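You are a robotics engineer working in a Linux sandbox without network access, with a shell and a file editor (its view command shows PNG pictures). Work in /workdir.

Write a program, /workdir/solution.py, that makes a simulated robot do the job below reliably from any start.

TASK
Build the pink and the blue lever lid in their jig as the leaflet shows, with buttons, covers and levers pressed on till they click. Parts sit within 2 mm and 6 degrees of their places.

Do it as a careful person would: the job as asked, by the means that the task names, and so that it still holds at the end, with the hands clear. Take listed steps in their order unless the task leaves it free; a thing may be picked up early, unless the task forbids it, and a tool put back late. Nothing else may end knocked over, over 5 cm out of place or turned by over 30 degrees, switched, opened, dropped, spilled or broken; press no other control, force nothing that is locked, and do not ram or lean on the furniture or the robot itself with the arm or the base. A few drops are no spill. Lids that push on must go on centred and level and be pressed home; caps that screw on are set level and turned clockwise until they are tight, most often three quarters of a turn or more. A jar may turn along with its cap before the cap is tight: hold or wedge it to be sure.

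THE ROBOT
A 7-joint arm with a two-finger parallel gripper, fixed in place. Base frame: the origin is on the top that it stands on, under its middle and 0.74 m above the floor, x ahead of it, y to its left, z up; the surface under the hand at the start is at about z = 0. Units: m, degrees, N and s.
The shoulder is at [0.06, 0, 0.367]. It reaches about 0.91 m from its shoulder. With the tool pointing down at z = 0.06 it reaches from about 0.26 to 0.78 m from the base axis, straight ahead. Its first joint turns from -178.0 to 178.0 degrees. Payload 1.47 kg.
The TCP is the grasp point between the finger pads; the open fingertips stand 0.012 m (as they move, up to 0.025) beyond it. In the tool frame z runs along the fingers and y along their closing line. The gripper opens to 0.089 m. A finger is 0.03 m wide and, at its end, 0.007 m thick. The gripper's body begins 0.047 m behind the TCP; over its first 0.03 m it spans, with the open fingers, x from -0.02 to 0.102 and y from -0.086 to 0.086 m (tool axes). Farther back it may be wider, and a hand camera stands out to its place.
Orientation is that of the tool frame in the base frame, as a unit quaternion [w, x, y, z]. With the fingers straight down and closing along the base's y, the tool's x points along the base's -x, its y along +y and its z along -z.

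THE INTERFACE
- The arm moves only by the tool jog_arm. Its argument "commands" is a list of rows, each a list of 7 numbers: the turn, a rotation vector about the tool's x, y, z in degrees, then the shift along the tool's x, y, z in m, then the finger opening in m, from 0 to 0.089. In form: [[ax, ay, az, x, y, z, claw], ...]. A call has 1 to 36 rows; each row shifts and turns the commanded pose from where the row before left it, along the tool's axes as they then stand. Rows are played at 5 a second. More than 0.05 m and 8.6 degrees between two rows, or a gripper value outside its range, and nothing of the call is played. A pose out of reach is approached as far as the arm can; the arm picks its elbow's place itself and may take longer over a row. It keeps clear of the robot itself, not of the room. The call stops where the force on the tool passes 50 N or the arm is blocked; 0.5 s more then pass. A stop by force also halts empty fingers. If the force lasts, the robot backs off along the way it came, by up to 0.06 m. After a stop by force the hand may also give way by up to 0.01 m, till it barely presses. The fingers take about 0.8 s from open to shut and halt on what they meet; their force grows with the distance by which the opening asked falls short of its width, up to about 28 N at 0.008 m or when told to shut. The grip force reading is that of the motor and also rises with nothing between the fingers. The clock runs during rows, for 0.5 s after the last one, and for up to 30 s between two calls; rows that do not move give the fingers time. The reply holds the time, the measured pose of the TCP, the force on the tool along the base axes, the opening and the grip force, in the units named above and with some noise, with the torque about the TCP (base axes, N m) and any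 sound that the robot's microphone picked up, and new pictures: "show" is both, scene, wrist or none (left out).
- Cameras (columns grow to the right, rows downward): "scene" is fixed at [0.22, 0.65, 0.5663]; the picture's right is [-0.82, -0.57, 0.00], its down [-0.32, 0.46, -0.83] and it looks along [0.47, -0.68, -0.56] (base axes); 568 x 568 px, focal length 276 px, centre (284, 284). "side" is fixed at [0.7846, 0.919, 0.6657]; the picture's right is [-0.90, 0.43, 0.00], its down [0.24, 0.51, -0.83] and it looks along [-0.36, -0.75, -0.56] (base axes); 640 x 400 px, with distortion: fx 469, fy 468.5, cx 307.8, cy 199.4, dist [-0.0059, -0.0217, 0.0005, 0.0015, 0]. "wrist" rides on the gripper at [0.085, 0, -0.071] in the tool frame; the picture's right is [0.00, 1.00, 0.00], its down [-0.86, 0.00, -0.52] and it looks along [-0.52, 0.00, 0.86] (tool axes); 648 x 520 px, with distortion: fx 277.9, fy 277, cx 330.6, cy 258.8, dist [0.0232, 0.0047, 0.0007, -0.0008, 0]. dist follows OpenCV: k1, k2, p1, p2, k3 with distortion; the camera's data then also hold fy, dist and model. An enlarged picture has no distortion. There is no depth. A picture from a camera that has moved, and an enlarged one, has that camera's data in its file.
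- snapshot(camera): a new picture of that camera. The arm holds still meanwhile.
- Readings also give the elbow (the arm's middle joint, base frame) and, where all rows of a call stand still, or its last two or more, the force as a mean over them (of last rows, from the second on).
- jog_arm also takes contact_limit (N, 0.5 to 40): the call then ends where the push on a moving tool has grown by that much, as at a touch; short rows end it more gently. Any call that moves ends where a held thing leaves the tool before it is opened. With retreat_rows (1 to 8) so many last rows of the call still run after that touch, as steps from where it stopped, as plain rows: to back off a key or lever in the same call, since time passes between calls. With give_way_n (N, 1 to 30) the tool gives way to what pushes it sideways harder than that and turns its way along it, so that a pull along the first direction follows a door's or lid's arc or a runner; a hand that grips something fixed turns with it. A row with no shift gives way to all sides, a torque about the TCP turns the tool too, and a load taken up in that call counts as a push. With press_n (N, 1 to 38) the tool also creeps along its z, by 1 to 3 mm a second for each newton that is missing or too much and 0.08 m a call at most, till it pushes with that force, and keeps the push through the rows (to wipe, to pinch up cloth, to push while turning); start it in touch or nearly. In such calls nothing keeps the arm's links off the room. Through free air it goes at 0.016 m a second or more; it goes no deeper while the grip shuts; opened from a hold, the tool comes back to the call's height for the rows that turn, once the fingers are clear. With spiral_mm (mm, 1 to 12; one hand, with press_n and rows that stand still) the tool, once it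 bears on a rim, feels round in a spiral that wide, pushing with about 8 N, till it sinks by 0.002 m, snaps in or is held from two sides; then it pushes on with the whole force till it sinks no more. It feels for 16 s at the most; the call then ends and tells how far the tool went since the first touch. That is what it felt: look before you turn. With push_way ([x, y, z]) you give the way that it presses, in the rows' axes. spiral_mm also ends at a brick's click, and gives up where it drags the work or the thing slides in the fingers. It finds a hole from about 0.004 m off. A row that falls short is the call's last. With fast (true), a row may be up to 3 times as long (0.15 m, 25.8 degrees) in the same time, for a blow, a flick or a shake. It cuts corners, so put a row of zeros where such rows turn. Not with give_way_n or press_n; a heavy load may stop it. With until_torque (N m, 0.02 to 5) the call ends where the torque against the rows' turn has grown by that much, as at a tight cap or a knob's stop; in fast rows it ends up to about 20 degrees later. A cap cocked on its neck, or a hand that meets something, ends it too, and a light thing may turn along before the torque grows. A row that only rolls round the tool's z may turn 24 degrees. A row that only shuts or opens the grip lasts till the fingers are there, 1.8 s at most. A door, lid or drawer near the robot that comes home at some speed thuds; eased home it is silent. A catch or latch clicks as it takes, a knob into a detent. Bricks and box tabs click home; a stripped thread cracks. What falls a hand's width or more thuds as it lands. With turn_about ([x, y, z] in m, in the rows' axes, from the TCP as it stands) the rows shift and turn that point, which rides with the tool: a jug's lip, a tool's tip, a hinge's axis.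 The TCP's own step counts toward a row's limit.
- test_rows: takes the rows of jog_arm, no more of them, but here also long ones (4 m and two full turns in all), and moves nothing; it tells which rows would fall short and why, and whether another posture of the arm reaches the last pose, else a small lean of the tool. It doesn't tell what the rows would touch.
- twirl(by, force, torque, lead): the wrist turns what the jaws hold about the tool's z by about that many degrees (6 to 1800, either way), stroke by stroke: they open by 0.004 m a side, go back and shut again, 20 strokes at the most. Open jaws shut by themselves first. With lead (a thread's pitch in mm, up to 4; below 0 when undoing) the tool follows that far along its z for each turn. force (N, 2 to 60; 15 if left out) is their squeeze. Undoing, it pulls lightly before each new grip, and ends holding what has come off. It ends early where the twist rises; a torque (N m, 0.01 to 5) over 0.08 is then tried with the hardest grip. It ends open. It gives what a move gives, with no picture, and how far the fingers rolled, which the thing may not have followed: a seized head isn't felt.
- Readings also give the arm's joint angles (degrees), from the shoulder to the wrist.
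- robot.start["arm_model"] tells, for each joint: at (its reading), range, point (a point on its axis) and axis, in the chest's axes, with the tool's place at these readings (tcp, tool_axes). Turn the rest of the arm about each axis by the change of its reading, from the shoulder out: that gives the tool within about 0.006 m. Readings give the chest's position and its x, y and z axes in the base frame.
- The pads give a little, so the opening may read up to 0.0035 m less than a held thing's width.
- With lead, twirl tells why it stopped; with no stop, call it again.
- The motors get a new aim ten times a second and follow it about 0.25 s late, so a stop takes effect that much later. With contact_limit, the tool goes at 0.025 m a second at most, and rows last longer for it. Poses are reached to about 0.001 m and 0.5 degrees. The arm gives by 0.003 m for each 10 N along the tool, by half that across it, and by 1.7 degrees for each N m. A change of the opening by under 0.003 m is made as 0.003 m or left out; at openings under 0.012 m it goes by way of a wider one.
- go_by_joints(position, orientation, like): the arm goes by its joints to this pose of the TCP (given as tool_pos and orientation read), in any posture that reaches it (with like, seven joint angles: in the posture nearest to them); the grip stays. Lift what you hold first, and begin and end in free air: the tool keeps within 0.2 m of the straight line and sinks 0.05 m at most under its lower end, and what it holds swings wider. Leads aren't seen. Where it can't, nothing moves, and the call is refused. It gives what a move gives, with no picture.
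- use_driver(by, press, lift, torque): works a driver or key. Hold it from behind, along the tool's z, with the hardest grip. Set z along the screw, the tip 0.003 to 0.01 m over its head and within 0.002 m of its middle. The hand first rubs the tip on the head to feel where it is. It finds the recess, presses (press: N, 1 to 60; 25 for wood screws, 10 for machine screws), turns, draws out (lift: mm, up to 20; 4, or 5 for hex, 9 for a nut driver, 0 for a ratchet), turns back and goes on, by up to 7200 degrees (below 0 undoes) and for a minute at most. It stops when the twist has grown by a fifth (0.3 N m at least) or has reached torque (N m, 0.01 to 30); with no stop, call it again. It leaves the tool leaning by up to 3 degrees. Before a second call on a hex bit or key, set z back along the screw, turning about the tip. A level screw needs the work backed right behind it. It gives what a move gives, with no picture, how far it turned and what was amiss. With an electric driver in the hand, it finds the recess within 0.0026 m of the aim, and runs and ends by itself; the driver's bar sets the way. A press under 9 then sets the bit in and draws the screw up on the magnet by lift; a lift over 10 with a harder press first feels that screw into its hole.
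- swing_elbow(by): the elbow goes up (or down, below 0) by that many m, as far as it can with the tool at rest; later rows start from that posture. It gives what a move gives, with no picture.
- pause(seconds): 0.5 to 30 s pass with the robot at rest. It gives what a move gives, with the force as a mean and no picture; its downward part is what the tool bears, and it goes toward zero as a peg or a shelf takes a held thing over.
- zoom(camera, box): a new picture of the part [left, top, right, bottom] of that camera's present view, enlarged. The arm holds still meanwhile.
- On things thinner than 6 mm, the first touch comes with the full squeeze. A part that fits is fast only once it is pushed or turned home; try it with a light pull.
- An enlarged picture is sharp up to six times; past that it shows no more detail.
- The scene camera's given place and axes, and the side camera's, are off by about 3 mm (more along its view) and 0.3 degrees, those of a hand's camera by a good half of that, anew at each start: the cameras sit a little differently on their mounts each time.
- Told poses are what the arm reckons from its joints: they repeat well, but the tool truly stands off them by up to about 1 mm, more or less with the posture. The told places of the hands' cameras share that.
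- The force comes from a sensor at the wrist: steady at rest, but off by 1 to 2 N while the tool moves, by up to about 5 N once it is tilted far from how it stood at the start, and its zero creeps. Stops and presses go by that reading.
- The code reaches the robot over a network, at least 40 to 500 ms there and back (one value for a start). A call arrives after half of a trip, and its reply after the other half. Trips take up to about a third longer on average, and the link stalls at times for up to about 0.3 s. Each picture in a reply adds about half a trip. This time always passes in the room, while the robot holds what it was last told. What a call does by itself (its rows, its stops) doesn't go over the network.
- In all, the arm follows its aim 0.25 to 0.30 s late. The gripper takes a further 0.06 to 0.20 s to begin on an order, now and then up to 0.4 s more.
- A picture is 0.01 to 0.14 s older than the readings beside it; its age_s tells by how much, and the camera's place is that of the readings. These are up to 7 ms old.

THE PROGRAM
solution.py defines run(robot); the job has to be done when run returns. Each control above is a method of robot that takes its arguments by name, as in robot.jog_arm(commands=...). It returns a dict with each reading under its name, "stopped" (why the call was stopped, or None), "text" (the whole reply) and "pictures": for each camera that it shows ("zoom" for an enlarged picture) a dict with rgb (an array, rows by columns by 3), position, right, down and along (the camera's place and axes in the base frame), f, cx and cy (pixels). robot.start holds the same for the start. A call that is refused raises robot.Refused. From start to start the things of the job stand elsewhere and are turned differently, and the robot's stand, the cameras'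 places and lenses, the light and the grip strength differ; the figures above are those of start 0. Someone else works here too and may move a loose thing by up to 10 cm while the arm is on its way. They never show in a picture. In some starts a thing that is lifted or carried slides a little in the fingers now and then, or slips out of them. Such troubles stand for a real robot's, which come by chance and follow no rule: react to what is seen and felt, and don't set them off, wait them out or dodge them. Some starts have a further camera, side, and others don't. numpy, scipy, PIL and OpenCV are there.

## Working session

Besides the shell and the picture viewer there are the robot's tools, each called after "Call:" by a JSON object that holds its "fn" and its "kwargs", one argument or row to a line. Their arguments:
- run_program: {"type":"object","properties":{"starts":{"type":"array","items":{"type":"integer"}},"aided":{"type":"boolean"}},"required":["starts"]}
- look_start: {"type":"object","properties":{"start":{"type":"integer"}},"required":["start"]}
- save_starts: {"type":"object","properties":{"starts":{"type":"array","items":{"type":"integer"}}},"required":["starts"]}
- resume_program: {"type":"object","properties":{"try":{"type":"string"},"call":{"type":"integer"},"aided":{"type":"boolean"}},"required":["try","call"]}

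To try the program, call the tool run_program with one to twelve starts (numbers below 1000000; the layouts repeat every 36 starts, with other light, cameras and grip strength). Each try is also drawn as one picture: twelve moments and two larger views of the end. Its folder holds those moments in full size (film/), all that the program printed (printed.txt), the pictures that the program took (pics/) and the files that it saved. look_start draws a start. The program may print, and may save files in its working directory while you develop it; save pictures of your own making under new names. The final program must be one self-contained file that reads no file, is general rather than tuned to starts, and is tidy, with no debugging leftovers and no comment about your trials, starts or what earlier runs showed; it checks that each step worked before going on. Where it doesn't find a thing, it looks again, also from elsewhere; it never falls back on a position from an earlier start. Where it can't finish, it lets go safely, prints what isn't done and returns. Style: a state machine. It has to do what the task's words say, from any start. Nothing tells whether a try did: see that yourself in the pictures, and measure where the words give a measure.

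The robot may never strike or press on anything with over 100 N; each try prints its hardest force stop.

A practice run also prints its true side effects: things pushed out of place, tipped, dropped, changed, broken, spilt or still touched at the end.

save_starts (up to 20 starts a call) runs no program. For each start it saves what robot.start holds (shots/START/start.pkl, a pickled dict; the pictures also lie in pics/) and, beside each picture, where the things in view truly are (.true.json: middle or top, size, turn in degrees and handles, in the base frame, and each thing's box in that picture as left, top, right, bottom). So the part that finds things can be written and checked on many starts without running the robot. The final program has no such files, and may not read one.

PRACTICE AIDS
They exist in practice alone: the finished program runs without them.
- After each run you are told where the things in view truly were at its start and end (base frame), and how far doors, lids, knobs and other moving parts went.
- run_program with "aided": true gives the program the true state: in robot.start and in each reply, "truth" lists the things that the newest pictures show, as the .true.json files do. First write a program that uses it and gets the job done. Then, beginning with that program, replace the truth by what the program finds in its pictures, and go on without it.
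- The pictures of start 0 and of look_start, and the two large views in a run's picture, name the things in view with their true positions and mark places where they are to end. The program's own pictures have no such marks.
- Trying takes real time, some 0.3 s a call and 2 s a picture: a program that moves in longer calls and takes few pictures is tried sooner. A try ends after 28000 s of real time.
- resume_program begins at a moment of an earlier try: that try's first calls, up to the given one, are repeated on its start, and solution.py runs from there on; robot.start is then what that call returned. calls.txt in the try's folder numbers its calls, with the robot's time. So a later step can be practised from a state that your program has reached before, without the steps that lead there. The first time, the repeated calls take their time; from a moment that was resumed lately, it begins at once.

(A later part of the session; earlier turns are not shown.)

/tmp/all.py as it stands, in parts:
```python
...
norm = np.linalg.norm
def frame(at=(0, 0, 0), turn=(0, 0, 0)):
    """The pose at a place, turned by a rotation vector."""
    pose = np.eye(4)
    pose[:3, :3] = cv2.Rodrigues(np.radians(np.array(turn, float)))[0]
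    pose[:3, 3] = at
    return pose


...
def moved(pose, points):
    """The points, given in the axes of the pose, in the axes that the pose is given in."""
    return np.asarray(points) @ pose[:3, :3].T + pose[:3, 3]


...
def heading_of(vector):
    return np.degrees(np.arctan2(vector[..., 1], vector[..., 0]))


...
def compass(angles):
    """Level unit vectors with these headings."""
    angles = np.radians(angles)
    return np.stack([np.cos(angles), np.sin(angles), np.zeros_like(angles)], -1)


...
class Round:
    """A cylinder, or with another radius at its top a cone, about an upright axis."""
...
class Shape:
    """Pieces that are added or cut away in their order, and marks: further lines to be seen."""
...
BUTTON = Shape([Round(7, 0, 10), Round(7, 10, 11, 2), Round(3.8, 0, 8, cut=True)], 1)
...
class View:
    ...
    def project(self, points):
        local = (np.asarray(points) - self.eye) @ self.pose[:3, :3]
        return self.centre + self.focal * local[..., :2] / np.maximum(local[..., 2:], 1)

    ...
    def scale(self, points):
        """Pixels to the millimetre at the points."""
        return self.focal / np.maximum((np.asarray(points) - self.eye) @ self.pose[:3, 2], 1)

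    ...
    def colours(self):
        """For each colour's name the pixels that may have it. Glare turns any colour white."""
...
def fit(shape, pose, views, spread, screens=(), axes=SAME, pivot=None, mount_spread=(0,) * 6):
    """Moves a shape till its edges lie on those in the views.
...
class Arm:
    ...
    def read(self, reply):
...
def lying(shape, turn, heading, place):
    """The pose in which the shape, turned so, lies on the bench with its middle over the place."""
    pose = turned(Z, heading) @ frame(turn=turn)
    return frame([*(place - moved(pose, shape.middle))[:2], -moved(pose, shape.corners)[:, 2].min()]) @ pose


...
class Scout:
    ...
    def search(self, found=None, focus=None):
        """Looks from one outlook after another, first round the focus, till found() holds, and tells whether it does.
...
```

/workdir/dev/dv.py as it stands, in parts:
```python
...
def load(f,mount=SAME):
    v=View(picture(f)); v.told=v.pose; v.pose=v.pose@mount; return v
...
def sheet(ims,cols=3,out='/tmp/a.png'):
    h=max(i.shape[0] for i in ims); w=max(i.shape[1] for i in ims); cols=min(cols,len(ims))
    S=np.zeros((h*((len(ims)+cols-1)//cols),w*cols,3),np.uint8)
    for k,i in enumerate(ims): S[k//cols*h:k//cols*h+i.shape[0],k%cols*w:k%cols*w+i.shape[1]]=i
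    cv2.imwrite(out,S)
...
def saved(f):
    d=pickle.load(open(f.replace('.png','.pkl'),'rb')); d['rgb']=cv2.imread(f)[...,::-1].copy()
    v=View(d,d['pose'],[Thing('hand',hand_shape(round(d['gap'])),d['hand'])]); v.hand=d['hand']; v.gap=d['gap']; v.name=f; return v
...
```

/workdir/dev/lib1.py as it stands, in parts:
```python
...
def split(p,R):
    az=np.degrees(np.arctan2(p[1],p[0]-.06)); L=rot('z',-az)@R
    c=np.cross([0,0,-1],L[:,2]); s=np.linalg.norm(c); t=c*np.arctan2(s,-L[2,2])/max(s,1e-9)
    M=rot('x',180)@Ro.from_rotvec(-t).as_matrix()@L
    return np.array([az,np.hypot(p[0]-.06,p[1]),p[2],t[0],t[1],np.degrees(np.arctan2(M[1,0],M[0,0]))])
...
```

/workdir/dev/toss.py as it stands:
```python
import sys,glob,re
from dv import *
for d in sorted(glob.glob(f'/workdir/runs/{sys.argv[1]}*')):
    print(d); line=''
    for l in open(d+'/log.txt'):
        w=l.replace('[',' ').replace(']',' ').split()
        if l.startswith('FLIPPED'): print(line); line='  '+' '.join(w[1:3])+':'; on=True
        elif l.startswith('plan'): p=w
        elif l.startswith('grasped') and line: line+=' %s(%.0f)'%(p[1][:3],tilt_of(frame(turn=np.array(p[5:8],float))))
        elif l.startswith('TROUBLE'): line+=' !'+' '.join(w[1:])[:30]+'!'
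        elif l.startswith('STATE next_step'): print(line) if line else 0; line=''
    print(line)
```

Call:
{"fn": "run_program", "kwargs": {
  "starts": [62,63,65,69]
}}

```text
start 62: the program ran to its end; ended at 910 s after 562 calls; force stops 0; side effects: none; picture: runs/054_start62/film.png
truly, at the start (base frame, m): lid valve middle [0.554, 0.076, 0.023], turned -26.0 degrees; valve seal middle [0.469, 0.263, 0.006], turned -107.0 degrees; lid stopper middle [0.637, 0.38, 0.012], turned 57.0 degrees; valve spring middle [0.526, 0.209, 0.008], turned -62.0 degrees; lid valve middle [0.486, -0.052, 0.023], turned 104.0 degrees; valve seal middle [0.217, -0.107, 0.006], turned -104.0 degrees; lid stopper middle [0.637, 0.124, 0.012], turned 17.0 degrees; valve spring middle [0.462, 0.001, 0.008], turned -100.0 degrees; valve button middle [0.634, 0.261, 0.006], turned 144.0 degrees; lid cover middle [0.754, 0.284, 0.014], turned -13.0 degrees; lid lever middle [0.543, 0.005, 0.005], turned -59.0 degrees; valve button middle [0.256, -0.164, 0.006], turned 76.0 degrees; lid cover middle [0.368, -0.112, 0.014], turned -44.0 degrees; lid lever middle [0.376, -0.235, 0.005], turned 73.0 degrees
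truly, at the end (base frame, m): lid valve middle [0.368, 0.064, 0.035], turned -24.0 degrees; valve seal middle [0.445, 0.141, 0.022], turned -122.0 degrees; lid stopper middle [0.446, 0.141, 0.032], turned -180.0 degrees; valve spring middle [0.445, 0.141, 0.041], turned -21.0 degrees; lid valve middle [0.446, 0.141, 0.035], turned 129.0 degrees; valve seal middle [0.368, 0.063, 0.022], turned -59.0 degrees; lid stopper middle [0.368, 0.063, 0.032], turned 63.0 degrees; valve spring middle [0.423, 0.212, 0.006], turned -169.0 degrees; valve button middle [0.634, 0.261, 0.006], turned 144.0 degrees; lid cover middle [0.754, 0.284, 0.014], turned -13.0 degrees; lid lever middle [0.543, 0.005, 0.005], turned -59.0 degrees; valve button middle [0.256, -0.164, 0.006], turned 76.0 degrees; lid cover middle [0.368, -0.112, 0.014], turned -44.0 degrees; lid lever middle [0.376, -0.235, 0.005], turned 73.0 degrees; leaflet middle [0.628, -0.119, 0.133], turned -135.0 degrees
valve of the pink lid: a move ended early (stopped in row 2: the held thing left the tool; the commanded pose is now the measured one)
spring of the blue lid: a move ended early (stopped in row 18: the held thing left the tool; the commanded pose is now the measured one)
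spring of the blue lid: it looks different from each side
spring of the blue lid: it looks different from each side
spring of the blue lid: it looks different from each side
spring of the blue lid: it looks different from each side
spring of the blue lid: it looks different from each side
spring of the blue lid: it looks different from each side
Not done: spring of the blue lid, button of the pink lid, button of the blue lid, cover of the pink lid, cover of the blue lid, lever of the pink lid, lever of the blue lid

start 63: the program ran to its end; ended at 1450 s after 937 calls; force stops 0; side effects: none; picture: runs/054_start63/film.png
truly, at the start (base frame, m): lid valve middle [0.432, -0.284, 0.023], turned 20.0 degrees; valve seal middle [0.328, 0.094, 0.006], turned 121.0 degrees; lid stopper middle [0.231, -0.05, 0.012], turned -4.0 degrees; valve spring middle [0.368, 0.163, 0.008], turned 0.0 degrees; lid valve middle [0.378, -0.222, 0.023], turned 21.0 degrees; valve seal middle [0.305, -0.392, 0.006], turned 107.0 degrees; lid stopper middle [0.222, -0.398, 0.012], turned -169.0 degrees; valve spring middle [0.431, -0.18, 0.008], turned 172.0 degrees; valve button middle [0.397, -0.046, 0.006], turned 18.0 degrees; lid cover middle [0.17, 0.13, 0.014], turned 40.0 degrees; lid lever middle [0.336, -0.057, 0.005], turned 24.0 degrees; valve button middle [0.379, -0.392, 0.006], turned -52.0 degrees; lid cover middle [0.311, -0.47, 0.014], turned -86.0 degrees; lid lever middle [0.445, -0.597, 0.005], turned 124.0 degrees; leaflet middle [0.579, -0.24, 0.133], turned -90.0 degrees
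truly, at the end (base frame, m): lid valve middle [0.265, -0.294, 0.035], turned 0.0 degrees; valve seal middle [0.265, -0.294, 0.022], turned 51.0 degrees; lid stopper middle [0.266, -0.185, 0.032], turned 115.0 degrees; valve spring middle [0.266, -0.185, 0.041], turned 173.0 degrees; lid valve middle [0.265, -0.186, 0.035], turned 8.0 degrees; valve seal middle [0.266, -0.185, 0.022], turned 124.0 degrees; lid stopper middle [0.266, -0.294, 0.032], turned -62.0 degrees; valve spring middle [0.265, -0.294, 0.041], turned 120.0 degrees; valve button middle [0.265, -0.186, 0.056], turned 81.0 degrees; lid cover middle [0.137, 0.212, 0.014], turned 79.0 degrees; lid lever middle [0.336, -0.057, 0.005], turned 24.0 degrees; valve button middle [0.265, -0.294, 0.056], turned -114.0 degrees; lid cover middle [0.311, -0.47, 0.014], turned -86.0 degrees; lid lever middle [0.445, -0.597, 0.005], turned 124.0 degrees
spring of the pink lid: a move ended early (the held thing left the tool; the commanded pose is now the measured one)
spring of the blue lid: it looks different from each side
button of the pink lid: a move ended early (the held thing left the tool; the commanded pose is now the measured one)
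cover of the pink lid: a move ended early (stopped in row 5: the held thing left the tool; the commanded pose is now the measured one)
cover of the pink lid: the hand cannot get at it
cover of the pink lid: the hand cannot get at it
cover of the pink lid: the hand cannot get at it
cover of the pink lid: the hand cannot get at it
cover of the pink lid: the hand cannot get at it
cover of the pink lid: the hand cannot get at it
Not done: cover of the pink lid, cover of the blue lid, lever of the pink lid, lever of the blue lid

start 65: the program ran to its end; ended at 1518 s after 1118 calls; force stops 0; side effects: none; picture: runs/054_start65/film.png
truly, at the start (base frame, m): lid valve middle [0.464, 0.048, 0.023], turned 133.0 degrees; valve seal middle [0.43, 0.3, 0.006], turned -173.0 degrees; lid stopper middle [0.545, 0.146, 0.012], turned 167.0 degrees; valve spring middle [0.612, 0.204, 0.008], turned -169.0 degrees; lid valve middle [0.343, -0.099, 0.023], turned -164.0 degrees; valve seal middle [0.327, -0.25, 0.006], turned -69.0 degrees; lid stopper middle [0.409, -0.013, 0.012], turned 93.0 degrees; valve spring middle [0.2, -0.227, 0.008], turned -90.0 degrees; valve button middle [0.608, 0.054, 0.006], turned -137.0 degrees; lid cover middle [0.569, 0.341, 0.014], turned -77.0 degrees; lid lever middle [0.657, 0.276, 0.005], turned 134.0 degrees; valve button middle [0.242, -0.023, 0.006], turned -117.0 degrees; lid cover middle [0.364, -0.354, 0.014], turned -151.0 degrees; lid lever middle [0.209, -0.006, 0.005], turned -6.0 degrees; leaflet middle [0.593, -0.155, 0.133], turned -135.0 degrees
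truly, at the end (base frame, m): 
spring of the pink lid: it is not where it seemed to be
button of the pink lid: it does not go in
button of the pink lid: it does not go in
button of the pink lid: it does not go in
button of the pink lid: it looks different from each side
button of the pink lid: it does not go in
button of the pink lid: it does not go in
button of the pink lid: it cannot be taken in a way that leads to its seat
Not done: button of the pink lid, button of the blue lid, cover of the pink lid, cover of the blue lid, lever of the pink lid, lever of the blue lid

start 69: the program ran to its end; ended at 1547 s after 1090 calls; force stops 0; side effects: none; picture: runs/054_start69/film.png
truly, at the start (base frame, m): lid valve middle [0.567, -0.32, 0.023], turned -162.0 degrees; valve seal middle [0.422, -0.364, 0.006], turned -100.0 degrees; lid stopper middle [0.493, -0.367, 0.012], turned 148.0 degrees; valve spring middle [0.552, -0.383, 0.008], turned 70.0 degrees; lid valve middle [0.339, -0.363, 0.023], turned -157.0 degrees; valve seal middle [0.095, -0.244, 0.006], turned -34.0 degrees; lid stopper middle [0.189, -0.242, 0.012], turned 118.0 degrees; valve spring middle [0.265, -0.362, 0.008], turned 81.0 degrees; valve button middle [0.611, -0.401, 0.006], turned 165.0 degrees; lid cover middle [0.651, -0.172, 0.014], turned 115.0 degrees; lid lever middle [0.427, -0.45, 0.005], turned 168.0 degrees; valve button middle [0.042, -0.31, 0.006], turned -142.0 degrees; lid cover middle [0.15, -0.413, 0.014], turned -165.0 degrees; lid lever middle [0.059, -0.513, 0.005], turned -135.0 degrees; leaflet middle [0.36, -0.579, 0.133], turned 180.0 degrees
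truly, at the end (base frame, m): 
stopper of the pink lid: it is no longer where it was
button of the pink lid: it does not go in
button of the pink lid: it does not go in
button of the pink lid: it does not go in
button of the pink lid: it does not go in
button of the pink lid: it does not go in
button of the pink lid: it cannot be taken in a way that leads to its seat
button of the pink lid: it looks different from each side
Not done: button of the pink lid, button of the blue lid, cover of the pink lid, cover of the blue lid, lever of the pink lid, lever of the blue lid
```

```bash
cd /workdir/dev; python3 toss.py 054 | cut -c1-260; cat lg.sh
```

```text
/workdir/runs/054_start62
 !a move ended early (stopped in! val(0)

  stopper pink: sto(0)
  stopper pink: sto(0)

  stopper blue: sto(0)
  stopper blue: sto(180) sto(90) sto(0)

  spring pink: spr(0)
  spring pink: spr(90) spr(0)

  spring blue: spr(90) !a move ended early (stopped in! !it looks different from each s! !it looks different from each s! !it looks different from each s! !it looks different from each s! !it looks different from each s! !it looks different from each s!
/workdir/runs/054_start63

  stopper pink: sto(0)
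  stopper pink: sto(0)

  stopper blue: sto(0)
  stopper blue: sto(0)

  spring pink: spr(0)
  spring pink: spr(90) spr(0) !a move ended early (the held t! spr(90) spr(0)
 !it looks different from each s! spr(90) spr(0)
  spring blue: spr(90) spr(90) spr(0)
  spring blue: spr(90) spr(90) spr(0)

  button pink: but(0) !a move ended early (the held t! but(180) but(90) but(0)

  button blue: but(0)
  button blue: but(90) but(90) but(0)
 !a move ended early (stopped in! !the hand cannot get at it! !the hand cannot get at it! !the hand cannot get at it! !the hand cannot get at it! !the hand cannot get at it! !the hand cannot get at it!
/workdir/runs/054_start65

  stopper pink: sto(0)
  stopper pink: sto(0)

  stopper blue: sto(0)
  stopper blue: sto(0)

  spring pink: spr(0)
  spring pink: !it is not where it seemed to b! spr(90) spr(0)

  spring blue: spr(90) spr(0)
  spring blue: spr(90) spr(0)

  button pink: but(0)
  button pink: but(90) but(90) but(0) !it does not go in! but(0) !it does not go in! but(0) !it does not go in! !it looks different from each s! but(0) !it does not go in! but(0) !it does not go in! !it cannot be taken in a way th!
/workdir/runs/054_start69

  stopper pink: sto(0)
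  stopper pink: !it is no longer where it was! sto(0)

  stopper blue: sto(0)
  stopper blue: sto(90) sto(90) sto(0)

  spring pink: spr(0)
  spring pink: spr(90) spr(0)

  spring blue: spr(90) spr(0)
  spring blue: spr(90) spr(0)

  button pink: but(0)
  button pink: but(0) !it does not go in! but(0) !it does not go in! but(0) !it does not go in! but(0) !it does not go in! but(0) !it does not go in! but(180) but(90) !it cannot be taken in a way th! !it looks different from each s!
#!/bin/bash
# lg.sh run from to [width]
grep -v '^   t' /workdir/runs/$1/log.txt | awk -v a="$2" -v b="$3" '$0~a{f=1} $0~b{if(f&&n++>0||f&&$0!~a)exit} f' | sed -e 's/  */ /g' -e 's/\[ /[/g' | awk '/^ view/{v=$2;next} {if(v){printf "v%s ",v;v=""} print}' | cut -c1-${4:-170}
```

```bash
cd /workdir/runs/054_start62; grep -v '^   t' log.txt | awk '/FLIPPED spring blue/{f=1} f' | cut -c1-230 | head -70
```

```text
FLIPPED spring blue [357.2 229.6  90. ]
STATE choose spring blue 476 s call 407
   view 66
  seen spring wire [335.8 157.5   5.8 -50.5  79.3  50.5] (117, 0.52, 1.0, 0.35) w1.4; doubts [636. 260.]
plan spring [335.8 157.5   5.8 -50.5  79.3  50.5] [ 30.8 326.7  31.  -15.7  23.2  34.2] open 26.5 cost 29.7 False
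STATE approach spring blue 479 s call 411
   view 67
  seen spring wire [335.3 157.9   5.8 -34.2  93.9  76.6] (129, 0.6, 1.0, 0.34) w4.0; doubts
plan spring [335.3 157.9   5.8 -34.2  93.9  76.6] [ 31.1 325.8  31.  -17.6  21.8  38.9] open 26.5 cost 28.8 False
STATE grasp spring blue 483 s call 416
grasped 12.7 [ 0.4 -0.   0.3  0.3  0.   0.2]
STATE set_down spring blue 487 s call 420
  way Turnover(lean=np.int64(52), roll=0, tilt=np.int64(0), cost=np.float64(13.404563807753695))
REFUSED [ 70.   39.6  -4.3 113.5 -46.9  65.7 152.6]
TROUBLE a move ended early (stopped in row 18: the held thing left the tool; the commanded pose is now the measured one) 
STATE recover spring blue 490 s call 422
STATE choose spring blue 490 s call 423
   view 68
  seen spring wire [426.  204.3   5.8 -87.3  55.6  87.3] (99, 0.39, 0.99, 0.26) w1.8; doubts
plan spring [426.  204.3   5.8 -87.3  55.6  87.3] [ 32.  421.1  28.4 -55.6   6.8 -97. ] open 26.5 cost 23.4 False
STATE approach spring blue 494 s call 427
   view 69
  seen spring wire [ 421.5  215.9   -0.    -0.    -0.  -150. ] (117, 0.7, 0.87, 0.26) w2.7; doubts
plan spring [ 421.5  215.9   -0.    -0.    -0.  -150. ] [ 31.  420.9  33.8  13.8   2.2 -81. ] open 26.5 cost 7.1 True
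   view 70
  seen spring wire [ 424.8  204.9    5.8   10.7 -122.  -122. ] (108, 0.73, 0.67, 0.25) w1.2; doubts
plan spring [ 424.8  204.9    5.8   10.7 -122.  -122. ] [  32.   425.7   28.4  -51.9   20.9 -112. ] open 26.5 cost 25.3 False
   view 71
  seen spring wire [422.  215.8  -0.    0.    0.  180. ] (123, 0.7, 0.94, 0.26) w3.3; doubts
plan spring [422.  215.8  -0.    0.    0.  180. ] [ 30.9 421.3  33.8  13.8   2.2 -80.9] open 26.5 cost 7.7 True
   view 72
  seen spring wire [ 425.3  204.9    5.8   15.7 -119.3 -119.3] (105, 0.7, 0.66, 0.25) w1.1; doubts
plan spring [ 425.3  204.9    5.8   15.7 -119.3 -119.3] [  32.   424.4   28.4  -53.6   16.4 -107. ] open 26.5 cost 24.5 False
   view 73
  seen spring wire [422.  215.7  -0.    0.    0.  180. ] (120, 0.69, 0.93, 0.27) w3.2; doubts
plan spring [422.  215.7  -0.    0.    0.  180. ] [ 30.9 421.2  33.8  13.8   2.2 -80.9] open 26.5 cost 7.7 True
TROUBLE it looks different from each side 
STATE recover spring blue 515 s call 448
STATE choose spring blue 516 s call 449
plan spring [422.  215.7  -0.    0.    0.  180. ] [ 30.9 421.2  33.8  13.8   2.2  99.1] open 26.5 cost 9.3 True
STATE approach spring blue 517 s call 449
   view 74
  seen spring wire [ 424.4  204.4    5.8   10.7 -122.  -122. ] (104, 0.51, 0.92, 0.26) w3.1; doubts
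plan spring [ 424.4  204.4    5.8   10.7 -122.  -122. ] [ 30.4 420.8  31.   26.2  -9.8  69.6] open 26.5 cost 53.2 False
   view 75
  seen spring wire [425.7 204.1   5.8 -83.7  58.6  83.7] (65, 0.33, 0.96, 0.28) w3.5; doubts
plan spring [425.7 204.1   5.8 -83.7  58.6  83.7] [  31.9  422.6   28.4  -54.8   11.6 -101.9] open 26.5 cost 25.2 False
   view 76
  seen spring wire [ 421.9  215.6   -0.    -0.    -0.  -150. ] (105, 0.54, 0.86, 0.27) w2.5; doubts
plan spring [ 421.9  215.6   -0.    -0.    -0.  -150. ] [ 30.9 421.1  33.8  13.8   2.2  99.1] open 26.5 cost 9.2 True
   view 77
  seen spring wire [ 424.3  204.7    5.8  -19.2 -109.1 -104.1] (107, 0.54, 0.91, 0.26) w3.0; doubts
plan spring [ 424.3  204.7    5.8  -19.2 -109.1 -104.1] [  32.   425.2   28.4  -51.9   20.9 -112. ] open 26.5 cost 26.8 False
   view 78
  seen spring wire [422.3 215.8  -0.    0.    0.  180. ] (110, 0.56, 0.87, 0.27) w2.7; doubts
plan spring [422.3 215.8  -0.    0.    0.  180. ] [ 30.9 421.5  33.8  13.8   2.2  99.1] open 26.5 cost 9.4 True
TROUBLE it looks different from each side 
STATE recover spring blue 545 s call 468
STATE choose spring blue 546 s call 469
plan spring [422.3 215.8  -0.    0.    0.  180. ] [ 30.7 421.8  35.8 -13.8  -2.3 -80.7] open 19.5 cost 14.3 True
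STATE approach spring blue 548 s call 469
   view 79
  seen spring wire [ 424.3  205.     5.8  -19.2 -109.1 -104.1] (98, 0.59, 1.0, 0.32) w4.0; doubts
plan spring [ 424.3  205.     5.8  -19.2 -109.1 -104.1] [  32.   425.3   28.4  -51.9   21.  -112. ] open 26.5 cost 24.6 False
   view 80
  seen spring wire [422.1 216.   -0.    0.    0.  180. ] (124, 0.71, 0.93, 0.26) w3.3; doubts
plan spring [422.1 216.   -0.    0.    0.  180. ] [  30.9  422.    33.8   13.1   -5.  -110.9] open 19.5 cost 13.6 True
   view 81
  seen spring wire [ 424.8  204.5    5.8   10.7 -122.  -122. ] (112, 0.76, 0.68, 0.24) w1.3; doubts
plan spring [ 424.8  204.5    5.8   10.7 -122.  -122. ] [ 30.9 418.8  33.6 -36.4 -16.6 -65.5] open 26 cost 60.9 False
```

```bash
cd /workdir/dev; cat > vv.py <<'EOF'
# vv.py run v1 v2 ... : sheet of saved views
import sys,cv2,numpy as np
from dv import sheet
ims=[]
for n in sys.argv[2:]:
    im=cv2.imread(f'/workdir/runs/{sys.argv[1]}/v{int(n):03d}.png'); s=400/im.shape[1]
    im=cv2.resize(im,None,fx=s,fy=s,interpolation=cv2.INTER_AREA); cv2.putText(im,n,(3,14),0,.5,(0,255,255),1,cv2.LINE_AA); ims.append(im)
sheet(ims,3)
EOF
python3 vv.py 054_start62 68 69 70 74 75 79
```

```text
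(no output)
```

View /tmp/a.png

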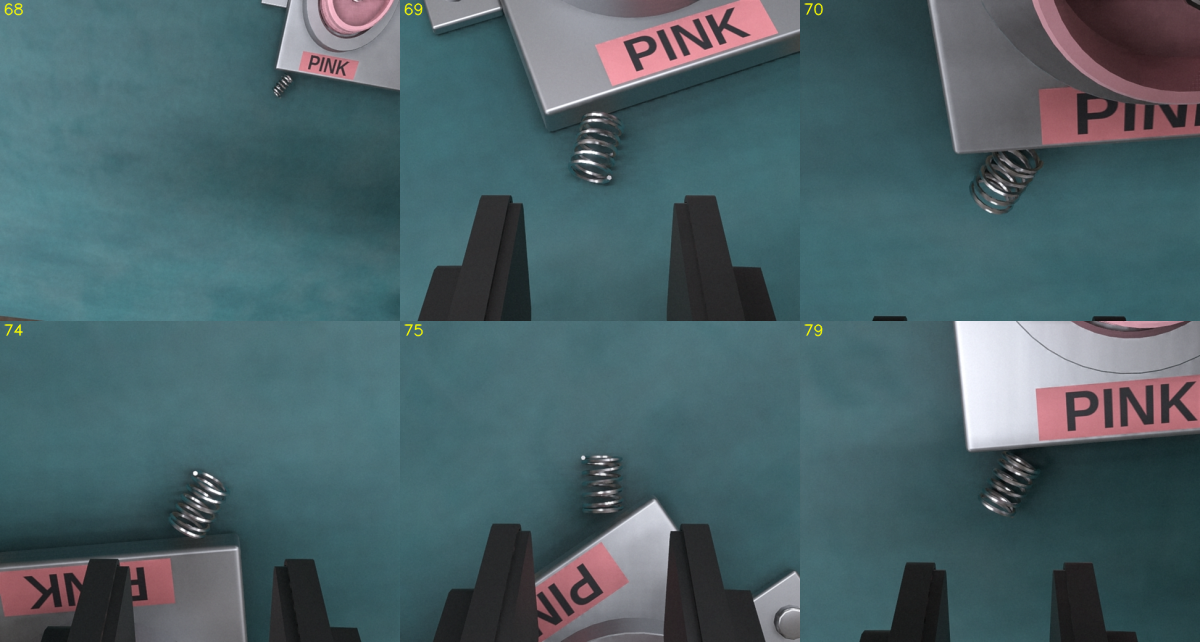

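```bash
cd /workdir/runs/054_start69; grep -v '^   t' log.txt | awk '/FLIPPED button pink/{n++} n==2' | sed -e 's/  */ /g' | awk '/^ view/{v=$2;next} {if(v){printf "v%s ",v;v=""} print}' | grep -v 'STATE \(carry\|line_up\|insert\)\|^base\|^rub' | cut -c1-200 | head -60
```

```text
FLIPPED button pink [ 481.3 -139.3 83. ]
STATE choose button pink 611 s call 505
v78  seen cover pink [ 651.6 -173.2 -0. 0. 0. 114.9] (3191, 0.78, 1.0, 0.52) w1.7; button red [531.7 -75.6 0. 0. 0. 0. ] (188, 0.9, 1.0, 0.77) w1.5; doubts
plan button [531.7 -75.6 0. 0. 0. 0. ] [ -9.1 477.7 27.4 -0. 0. -80.9] open 28 cost 0.0 True
STATE approach button pink 616 s call 509
v79  seen button red [532.6 -76.5 0. 0. 0. 0. ] (191, 0.9, 1.0, 0.73) w4.0; doubts
v80  lies [532.7 -76.7 0. 0. 0. -0. ] 0.61; [532.5 -77.2 11. -0. 180. 0. ] 0.57;
plan button [532.7 -76.7 0. 0. 0. -0. ] [ -9.2 478.9 27.4 -0. 0. -80.8] open 28 cost 0.0 True
STATE grasp button pink 622 s call 518
grasped 14.1 [ 0.3 0.2 -0.3 0.2 0. -0.2]
v81 held [-0.2 -0.7 0. ] [ 0. 1.1 -0. ] 0.48
insert 0 height 58.1 off [ 0.5 0.3 8.1 0.1 -0.1 60.2]
v82 held [-0.1 -0.2 0.1] [-0. 0.4 -0. ] 0.52
insert 1 height 57.9 off [ 1.3 0.9 7.9 -0. -0.2 60.1]
v83 held [-0.1 0. 0.1] [-0. 0.4 -0. ] 0.56
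insert 2 height 57.8 off [ 1.4 -0.1 7.8 0.2 -0. 60.1]
v84 held [-0. -0. 0.] [-0. 0.1 -0. ] 0.55
insert 3 height 57.8 off [-0.5 1. 7.8 0.2 -0.1 60.1]
v85 held [-0. -0.1 0.1] [-0. 0. 0.] 0.54
insert 4 height 57.6 off [ 0.7 -0.8 7.6 0.2 0.1 60.1]
v86 held [-0.1 -0. 0. ] [-0. -0.2 0. ] 0.53
insert 5 height 57.6 off [ 0.9 1.2 7.6 0. -0.2 60.1]
v87 held [-0.1 0. 0.1] [ 0. 0.1 -0. ] 0.54
insert 6 height 57.5 off [-0.8 -0.2 7.5 -0. -0.1 60.1]
TROUBLE it does not go in 
STATE recover button pink 711 s call 597
STATE set_down button pink 711 s call 598
 way Turnover(lean=np.int64(-2), roll=0, tilt=np.int64(0), cost=np.float64(0.0028551967037175573))
v88  seen button red [ 420. -379.6 0. 0. 0. 0. ] (188, 0.89, 1.0, 0.71) w4.0; doubts
v89  lies [ 420. -380. 0. 0. 0. -0.] 0.57; [ 419.4 -380.2 11. -0. 180. 0. ] 0.64;
STATE choose button pink 723 s call 609
plan button [ 419.4 -380.2 11. -0. 180. 0. ] [ -45.4 525.8 28.9 -54.2 14.1 -104.6] open 28 cost 60.0 False
STATE approach button pink 727 s call 609
v90  seen button red [ 419. -379. 0. 0. 0. 0.] (184, 0.89, 1.0, 0.81) w4.0; doubts [ 400. -445.]
v91  lies [ 419.1 -378.9 0. 0. 0. -0. ] 0.71; [ 419.4 -378.8 11. -0. 180. 0. ] 0.58;
plan button [ 419.1 -378.9 0. 0. 0. -0. ] [ -46.5 522. 27.4 0. 0. -113.5] open 28 cost 0.9 True
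v92  seen button red [ 419.8 -379.6 0. 0. 0. 0. ] (185, 0.86, 1.0, 0.57) w4.0; doubts
v93  lies [ 419.6 -379.8 0. 0. 0. 0. ] 0.58; [ 418.9 -379.7 11. 0. 180. -0. ] 0.57;
plan button [ 419.6 -379.8 0. 0. 0. 0. ] [ -46.6 523. 27.4 0. 0. -113.4] open 28 cost 0.0 True
STATE grasp button pink 743 s call 626
grasped 13.700000000000001 [ 0.1 0.1 0.2 0.1 -0.3 -0.1]
v94 held [-0.3 -0.4 0. ] [0. 1.2 0. ] 0.48
insert 0 height 58.0 off [ 1.1 0.6 8. -0.1 -0. 100.2]
v95 held [-0.8 -0.5 0.9] [ 0. 1.2 -0. ] 0.54
insert 1 height 57.1 off [ -0. 1.2 7.1 -0.1 -0.1 100.1]
v96 held [-0.3 0.1 0.3] [ 0. 0.3 -0. ] 0.55
insert 2 height 56.9 off [ 1.1 -0. 6.9 0.4 -0.2 100.1]
v97 held [-0.1 -0.1 0. ] [ 0. -0.6 -0. ] 0.57
insert 3 height 56.9 off [ -0.8 1.3 6.9 0. 0. 100.1]
v98 held [-0. -0. 0.] [ 0.1 -0.2 -0. ] 0.59
insert 4 height 56.8 off [ 0.3 -1. 6.8 0.3 -0.7 100. ]
v99 held [-0. -0. 0.] [ 0. -0.2 -0. ] 0.57
insert 5 height 57.1 off [ 1.4 2.2 7.1 0.1 -0. 100.2]
v100 held [ 0. 0. -0.] [ 0. 0. -0.] 0.57
insert 6 height 56.9 off [ -1.1 -0. 6.9 -0. -0.3 100.1]
TROUBLE it does not go in 
STATE recover button pink 862 s call 703
STATE set_down button pink 863 s call 704
 way Turnover(lean=np.int64(-2), roll=0, tilt=np.int64(0), cost=np.float64(0.002579550949451809))
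v101  seen button red [ 419.6 -379.8 0. 0. 0. 0. ] (188, 0.89, 1.0, 0.67) w4.0; doubts
```

```bash
cd /workdir/runs/054_start65; grep -v '^   t' log.txt | awk '/FLIPPED button pink/{n++} n==2' | sed -e 's/  */ /g' | awk '/^ view/{v=$2;next} {if(v){printf "v%s ",v;v=""} print}' | grep -v 'STATE \(carry\|line_up\|insert\)\|^base\|^rub' | cut -c1-200 | head -50
```

```text
FLIPPED button pink [557.8 137.3 76.3]
STATE choose button pink 619 s call 501
v80  seen rest black [683.7 180. 0. 0. 0. 135.2] (1383, 0.83, 1.0, 0.58) w1.5; lever pale [657.1 279.5 0.9 5.8 -0.4 133.8] (797, 0.71, 1.0, 0.57) w1.4; button red [577.2 86.1 7. 68. 70.1 -68. ] (185, 
plan button [577.2 86.1 7. 68. 70.1 -68. ] [ 9.2 524. 31.8 13.9 -1.8 -97.4] open 28 cost 37.3 False
STATE approach button pink 624 s call 505
v81  seen button red [576.4 85.5 7. 67.9 70.2 -67.9] (192, 0.87, 1.0, 0.78) w4.0; doubts
v82  lies [576.5 85.7 7. 68. 70.1 -68. ] 0.66; [576.6 82.3 0. 0. 0. -0. ] 0.33;
plan button [576.5 85.7 7. 68. 70.1 -68. ] [ 9.1 523.2 31.8 13.9 -1.8 -97.5] open 28 cost 36.9 False
STATE grasp button pink 630 s call 514
grasped 13.700000000000001 [-0.6 0.3 -0.3 0. -0.1 -0.1]
STATE set_down button pink 633 s call 517
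 way Turnover(lean=np.int64(-14), roll=0, tilt=np.int64(90), cost=np.float64(20.264258670287052))
v83  seen button red [578.6 69.2 7. -75.2 65.3 75.2] (196, 0.88, 1.0, 0.78) w4.0; doubts
v84  lies [578.7 69.1 7. -74.9 65.5 74.9] 0.53; [578.2 72.4 0. 0. 0. -0. ] 0.34;
STATE choose button pink 645 s call 528
plan button [578.7 69.1 7. -74.9 65.5 74.9] [ 9.4 523.5 30.4 -56. 1.7 -91.8] open 28 cost 24.5 False
STATE approach button pink 646 s call 528
v85  seen button red [578.1 69. 7. -75.3 65.2 75.3] (181, 0.88, 1.0, 0.69) w4.0; doubts
plan button [578.1 69. 7. -75.3 65.2 75.3] [ 9.4 522.7 30.4 -56. 1.1 -91.1] open 28 cost 21.5 False
STATE grasp button pink 651 s call 533
grasped 14.1 [ 0.1 -0.3 0.5 -0.3 0.1 -0. ]
STATE set_down button pink 654 s call 537
 way Turnover(lean=np.int64(-16), roll=0, tilt=np.int64(0), cost=np.float64(9.514408329748301))
v86  seen button red [559.1 135.9 0. 0. 0. 0. ] (184, 0.85, 1.0, 0.78) w4.0; doubts
v87  lies [559.1 136.1 0. 0. 0. -0. ] 0.66; [559. 135.1 11. -0. 180. 0. ] 0.54;
STATE choose button pink 668 s call 552
plan button [559.1 136.1 0. 0. 0. -0. ] [ 15.3 517.3 27.4 -0. 0. -85.3] open 28 cost 0.3 True
STATE approach button pink 668 s call 552
v88  seen button red [559. 136. 0. 0. 0. 0.] (185, 0.86, 1.0, 0.66) w4.0; doubts
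v89  lies [559. 136.3 0. 0. 0. 0. ] 0.58; [558.9 135.8 11. -0. 180. 0. ] 0.53;
plan button [559. 136.3 0. 0. 0. 0. ] [ 15.3 517.3 27.4 -0. 0. -85.3] open 28 cost 0.0 True
STATE grasp button pink 673 s call 559
grasped 13.299999999999999 [ 0.5 0.5 0. -0.1 -0.1 0.3]
v90 held [ 0.2 0.7 -0.1] [-0. 1.6 -0.1] 0.48
insert 0 height 58.2 off [ 0.2 1. 8.2 0.2 -0. 49.9]
v91 held [ 0.2 0.2 -0.1] [-0.1 0.5 0.2] 0.53
insert 1 height 58.2 off [ 0.8 -0. 8.2 0. 0.1 49.8]
v92 held [ 0. 0.1 -0. ] [-0.1 0.1 0. ] 0.50
insert 2 height 58.4 off [ 1.8 0.9 8.4 0. 0.1 49.8]
v93 held [-0. -0.1 0. ] [-0. 0.2 0. ] 0.52
insert 3 height 58.5 off [-0.3 1.2 8.5 -0.2 -0.2 50.2]
v94 held [ 0.1 -0.1 -0.1] [-0. 0.3 -0. ] 0.53
insert 4 height 58.3 off [ 0.7 -0.9 8.3 -0.1 -0. 50.2]
v95 held [ 0.1 -0. -0.1] [-0. 0.2 0. ] 0.52
insert 5 height 58.6 off [ 0.7 1.8 8.6 0.1 -0.3 50.2]
v96 held [-0.1 0.1 0.1] [-0.1 -0. 0. ] 0.55
insert 6 height 58.4 off [-0.2 -0.3 8.4 0.1 -0.1 50.1]
TROUBLE it does not go in 
STATE recover button pink 769 s call 637
STATE set_down button pink 770 s call 638
```

```bash
cd /workdir/dev; cat > t42.py <<'EOF'
from dv import *
items=[('054_start69',n) for n in (79,80,81,88,90)]+[('054_start65',n) for n in (86,87,88,90)]+[('054_start65',n) for n in (74,75,76)]
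ims=[]
for r,n in items:
    v=saved(f'/workdir/runs/{r}/v{n:03d}.png')
    m=np.uint8(v.colours['red']>0.9); m=cv2.morphologyEx(m,cv2.MORPH_OPEN,np.ones((7,7)))
    c,l,s,ce=cv2.connectedComponentsWithStats(m)
    if c<2: continue
    k=1+np.argmin(norm(ce[1:]-v.size/2,axis=1)); x,y=ce[k].astype(int); h=int(0.8*max(s[k,2],s[k,3]))
    im=cv2.getRectSubPix(v.rgb[...,::-1].copy(),(2*h,2*h),(float(x),float(y))); im=cv2.resize(im,(280,280),interpolation=cv2.INTER_CUBIC)
    cv2.putText(im,f'{r[-2:]} {n}',(3,14),0,.5,(0,255,255),1); ims.append(im)
sheet(ims,4)
EOF
python3 t42.py
```

```text
(no output)
```

View /tmp/a.png

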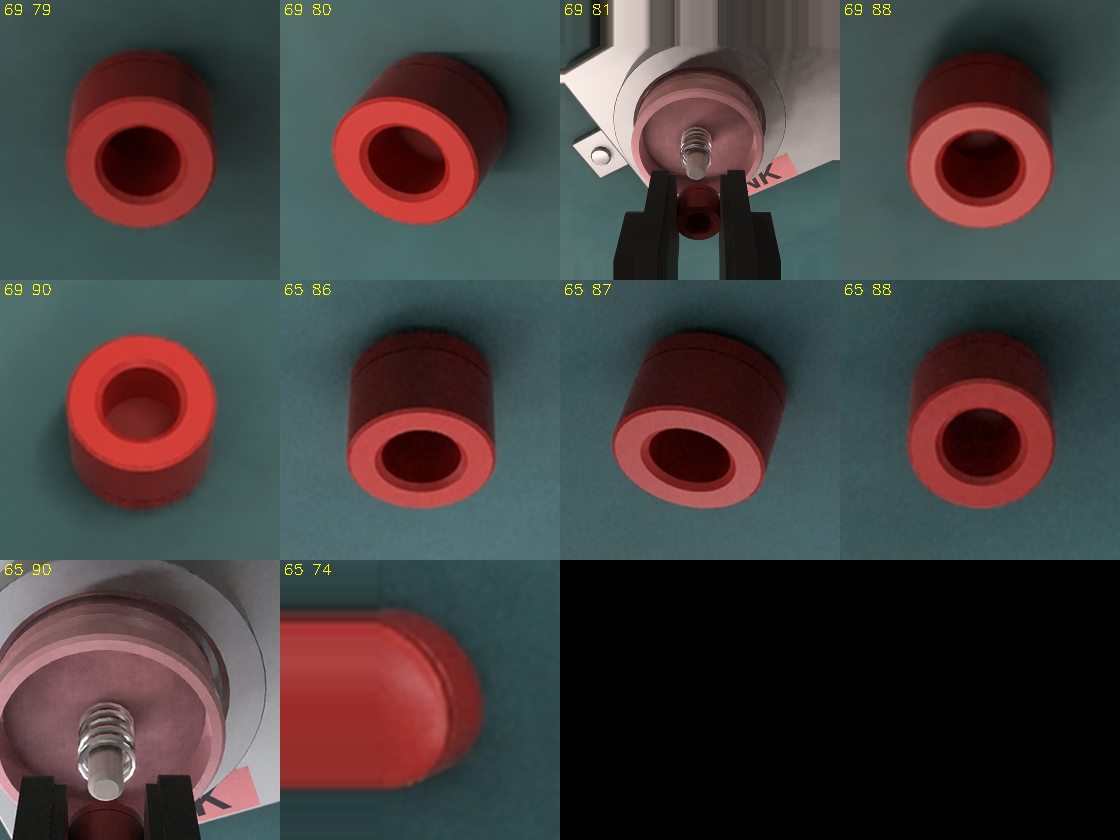

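```bash
cd /workdir/dev; cat reg.py; cat > t43.py <<'EOF'
# collect close views of loose buttons that are not plain upright at the start
import glob,re,pickle
out=[]
for d in sorted(glob.glob('/workdir/runs/0*_start*')):
    try: L=open(d+'/log.txt').read().splitlines()
    except: continue
    flipped=False; v=None
    for i,l in enumerate(L):
        if l.startswith('FLIPPED button') or l.startswith('TROUBLE') and 'button' in st: flipped=True
        if l.startswith('STATE'): st=l
        if l.startswith('STATE next_step'): flipped=False
        if l.startswith('   view'): v=int(l.split()[1])
        if l.startswith('  seen') and 'button' in st:
            m=re.search(r'button red \[([^\]]*)\] \([^)]*\) w(\S+?)[; ]',l)
            if m and float(m[2])>2.4:
                p=[float(x) for x in m[1].split()]
                out.append((d,v,p,flipped,L[i+1].startswith('   t') and any(x.startswith('  lies') for x in L[i+1:i+8])))
print(len(out),sum(o[3] for o in out))
pickle.dump(out,open('buttons.pkl','wb'))
from collections import Counter
print(Counter(o[0][-12:] for o in out if o[3]))
EOF
python3 t43.py
```

```text
# re-runs sightings on logged views and lists differences to the log.  usage: reg.py 'glob' [regex on the seen line]
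from dv import *
import dv,re
from multiprocessing import Pool
def note(*a): pass
def cases(pat,want):
    for d in sorted(glob.glob('/workdir/runs/'+pat)):
        call=name=None
        for l in open(d+'/log.txt'):
            if l.startswith('STATE'): name,call=l.split()[1],int(l.split()[-1])
            if l.startswith('   view'): n=int(l.split()[1])
            if l.startswith('  seen') and name!='find_jig' and re.search(want,l): yield d,call,name,n,l
_c={}
def room_of(d,call,name):
    f=glob.glob(f'{d}/st/{call:03d}_{name}.pkl')[0]
    class U(pickle.Unpickler):
        def persistent_load(s,p): return {'g':lambda:getattr(dv,p[1]),'kind':lambda:KINDS[p[1]]}.get(p[0],lambda:None)()
        def find_class(s,m,n): return getattr(dv,n) if hasattr(dv,n) and 'numpy' not in m and m!='builtins' else super().find_class(m,n)
    import io,zlib
    return U(io.BytesIO(zlib.decompress(open(f,'rb').read()))).load()[0]
def one(c):
    d,call,name,n,l=c
    job=room_of(d,call,name); v=saved(f'{d}/v{n:03d}.png')
    leaf=job.scout.leaflet; screens=job.room.screens()
    f=sorted(glob.glob(d+'/st/*'))[-1].split('/')[-1]; last=room_of(d,int(f[:3]),f[4:-4]).scout.leaflet; leaf.pose,leaf.margin=last.pose,last.margin
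    things,doubts=sightings(v,list(KINDS.values()),screens,bench_pixels(v,screens,leaf.pose))
    old=[(m.group(1),np.array(m.group(2).split(),float)) for m in re.finditer(r'(\w+) \w+ \[([^]]*)\] \(',l)]
    old=[(k,frame(p[:3],p[3:])) for k,p in old]
    def same(t,o): return t.name==o[0] and norm(t.middle-moved(o[1],t.shape.middle))<3 and abs(tilt_of(t.pose)-tilt_of(o[1]))<30
    lost=[f'{k} {show(p).round().tolist()}' for k,p in old if not any(same(t,(k,p)) for t in things)]
    new=[f'{t.name} {show(t.pose).round().tolist()} {t.info}' for t in things if not any(same(t,o) for o in old)]
    return f'{d[14:]} v{n} lost {lost} new {new}' if lost or new else None
if __name__=='__main__':
    C=list(cases(sys.argv[1],sys.argv[2] if len(sys.argv)>2 else ''))
    with Pool(2) as P: R=P.map(one,C,2)
    print(len(C)); print(*[r for r in R if r],sep='\n')
304 95
Counter({'/054_start65': 26, '/054_start69': 22, '/037_start41': 17, '/054_start63': 13, 's/032_start3': 8, 's/018_start0': 2, '/035_start34': 2, 's/018_start3': 1, 's/022_start5': 1, '/026_start19': 1, '/037_start43': 1, '/040_start52': 1})
```

```bash
cd /workdir/dev; cat > t44.py <<'EOF'
from dv import *
import dv
from multiprocessing import Pool
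B=pickle.load(open('buttons.pkl','rb'))
NEW=Shape([Round(7,0,10),Round(7,10,11,2),Round(3.7,0,8,cut=True),Round(4.4,0,0.7,3.7,cut=True)],1)
def one(o):
    d,n,p,fl,_=o
    v=saved(f'{d}/v{n:03d}.png'); mid=moved(frame(p[:3],p[3:]),BUTTON.middle)
    res=[]
    for S in (BUTTON,NEW):
        r=[]
        for turn,hs in ((0,[0]),(180,[0])):
            f=fit(S,lying(S,Y*turn,0,mid),[v],(1.5,1.5,0,0,0,0)); r.append((f.support,f.seen))
        fs=[fit(S,lying(S,Y*90,h,mid),[v],(1.5,1.5,0,0,0,8)) for h in range(0,360,30)] if fl else []
        r.append([(f.support,f.seen,heading_of(f.pose[:3,2])) for f in fs]); res.append(r)
    return res
if __name__=='__main__':
    with Pool(2) as P: R=P.map(one,B,4)
    pickle.dump(R,open('t44.pkl','wb'))
EOF
time python3 t44.py; cat > t45.py <<'EOF'
from dv import *
B=pickle.load(open('buttons.pkl','rb')); R=pickle.load(open('t44.pkl','rb'))
for k in (0,1):
    g=np.array([[r[k][0][0]-r[k][1][0],(r[k][0][0]-.3)*r[k][0][1]-(r[k][1][0]-.3)*r[k][1][1]] for o,r in zip(B,R) if not o[3]])
    print('upright',np.percentile(g,[0,2,10,50,100],axis=0).T)
ims=[]
for o,r in zip(B,R):
    if not o[3]: continue
    d,n,p,_,_=o; v=saved(f'{d}/v{n:03d}.png'); mid=moved(frame(p[:3],p[3:]),BUTTON.middle); h=int(11*v.scale(mid))
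    im=cv2.resize(cv2.getRectSubPix(v.rgb[...,::-1].copy(),(2*h,2*h),tuple(map(float,v.project(mid)))),(120,120),interpolation=cv2.INTER_AREA)
    u,i,l=r[1]; lb=max(l,key=lambda f:(f[0]-.3)*f[1])
    sc=[(f[0]-.3)*f[1] for f in (u,i,lb)]
    cv2.putText(im,'%d %s %.0f %.0f %.0f'%(len(ims),'UIL'[np.argmax(sc)],*sc),(1,10),0,.36,(0,255,255),1)
    cv2.putText(im,'%.2f %.2f %.2f'%(u[0],i[0],lb[0]),(1,116),0,.36,(0,255,255),1)
    if np.argmax(sc)==2:
        a=v.project(mid-8*compass(lb[2]))-v.project(mid); cv2.circle(im,tuple(np.int32(60+a*60/h)),3,(255,255,0),-1)
    ims.append(im)
sheet(ims,12)
EOF
python3 t45.py
```

```text
upright [[  0.1   0.1   0.2   0.2   0.4]
 [-11.1   2.1   5.8   8.2  12.3]]
upright [[  0.    0.1   0.2   0.3   0.4]
 [-24.1   6.3  11.9  15.1  19.4]]
real	0m32.575s
user	1m1.889s
sys	0m1.484s
```

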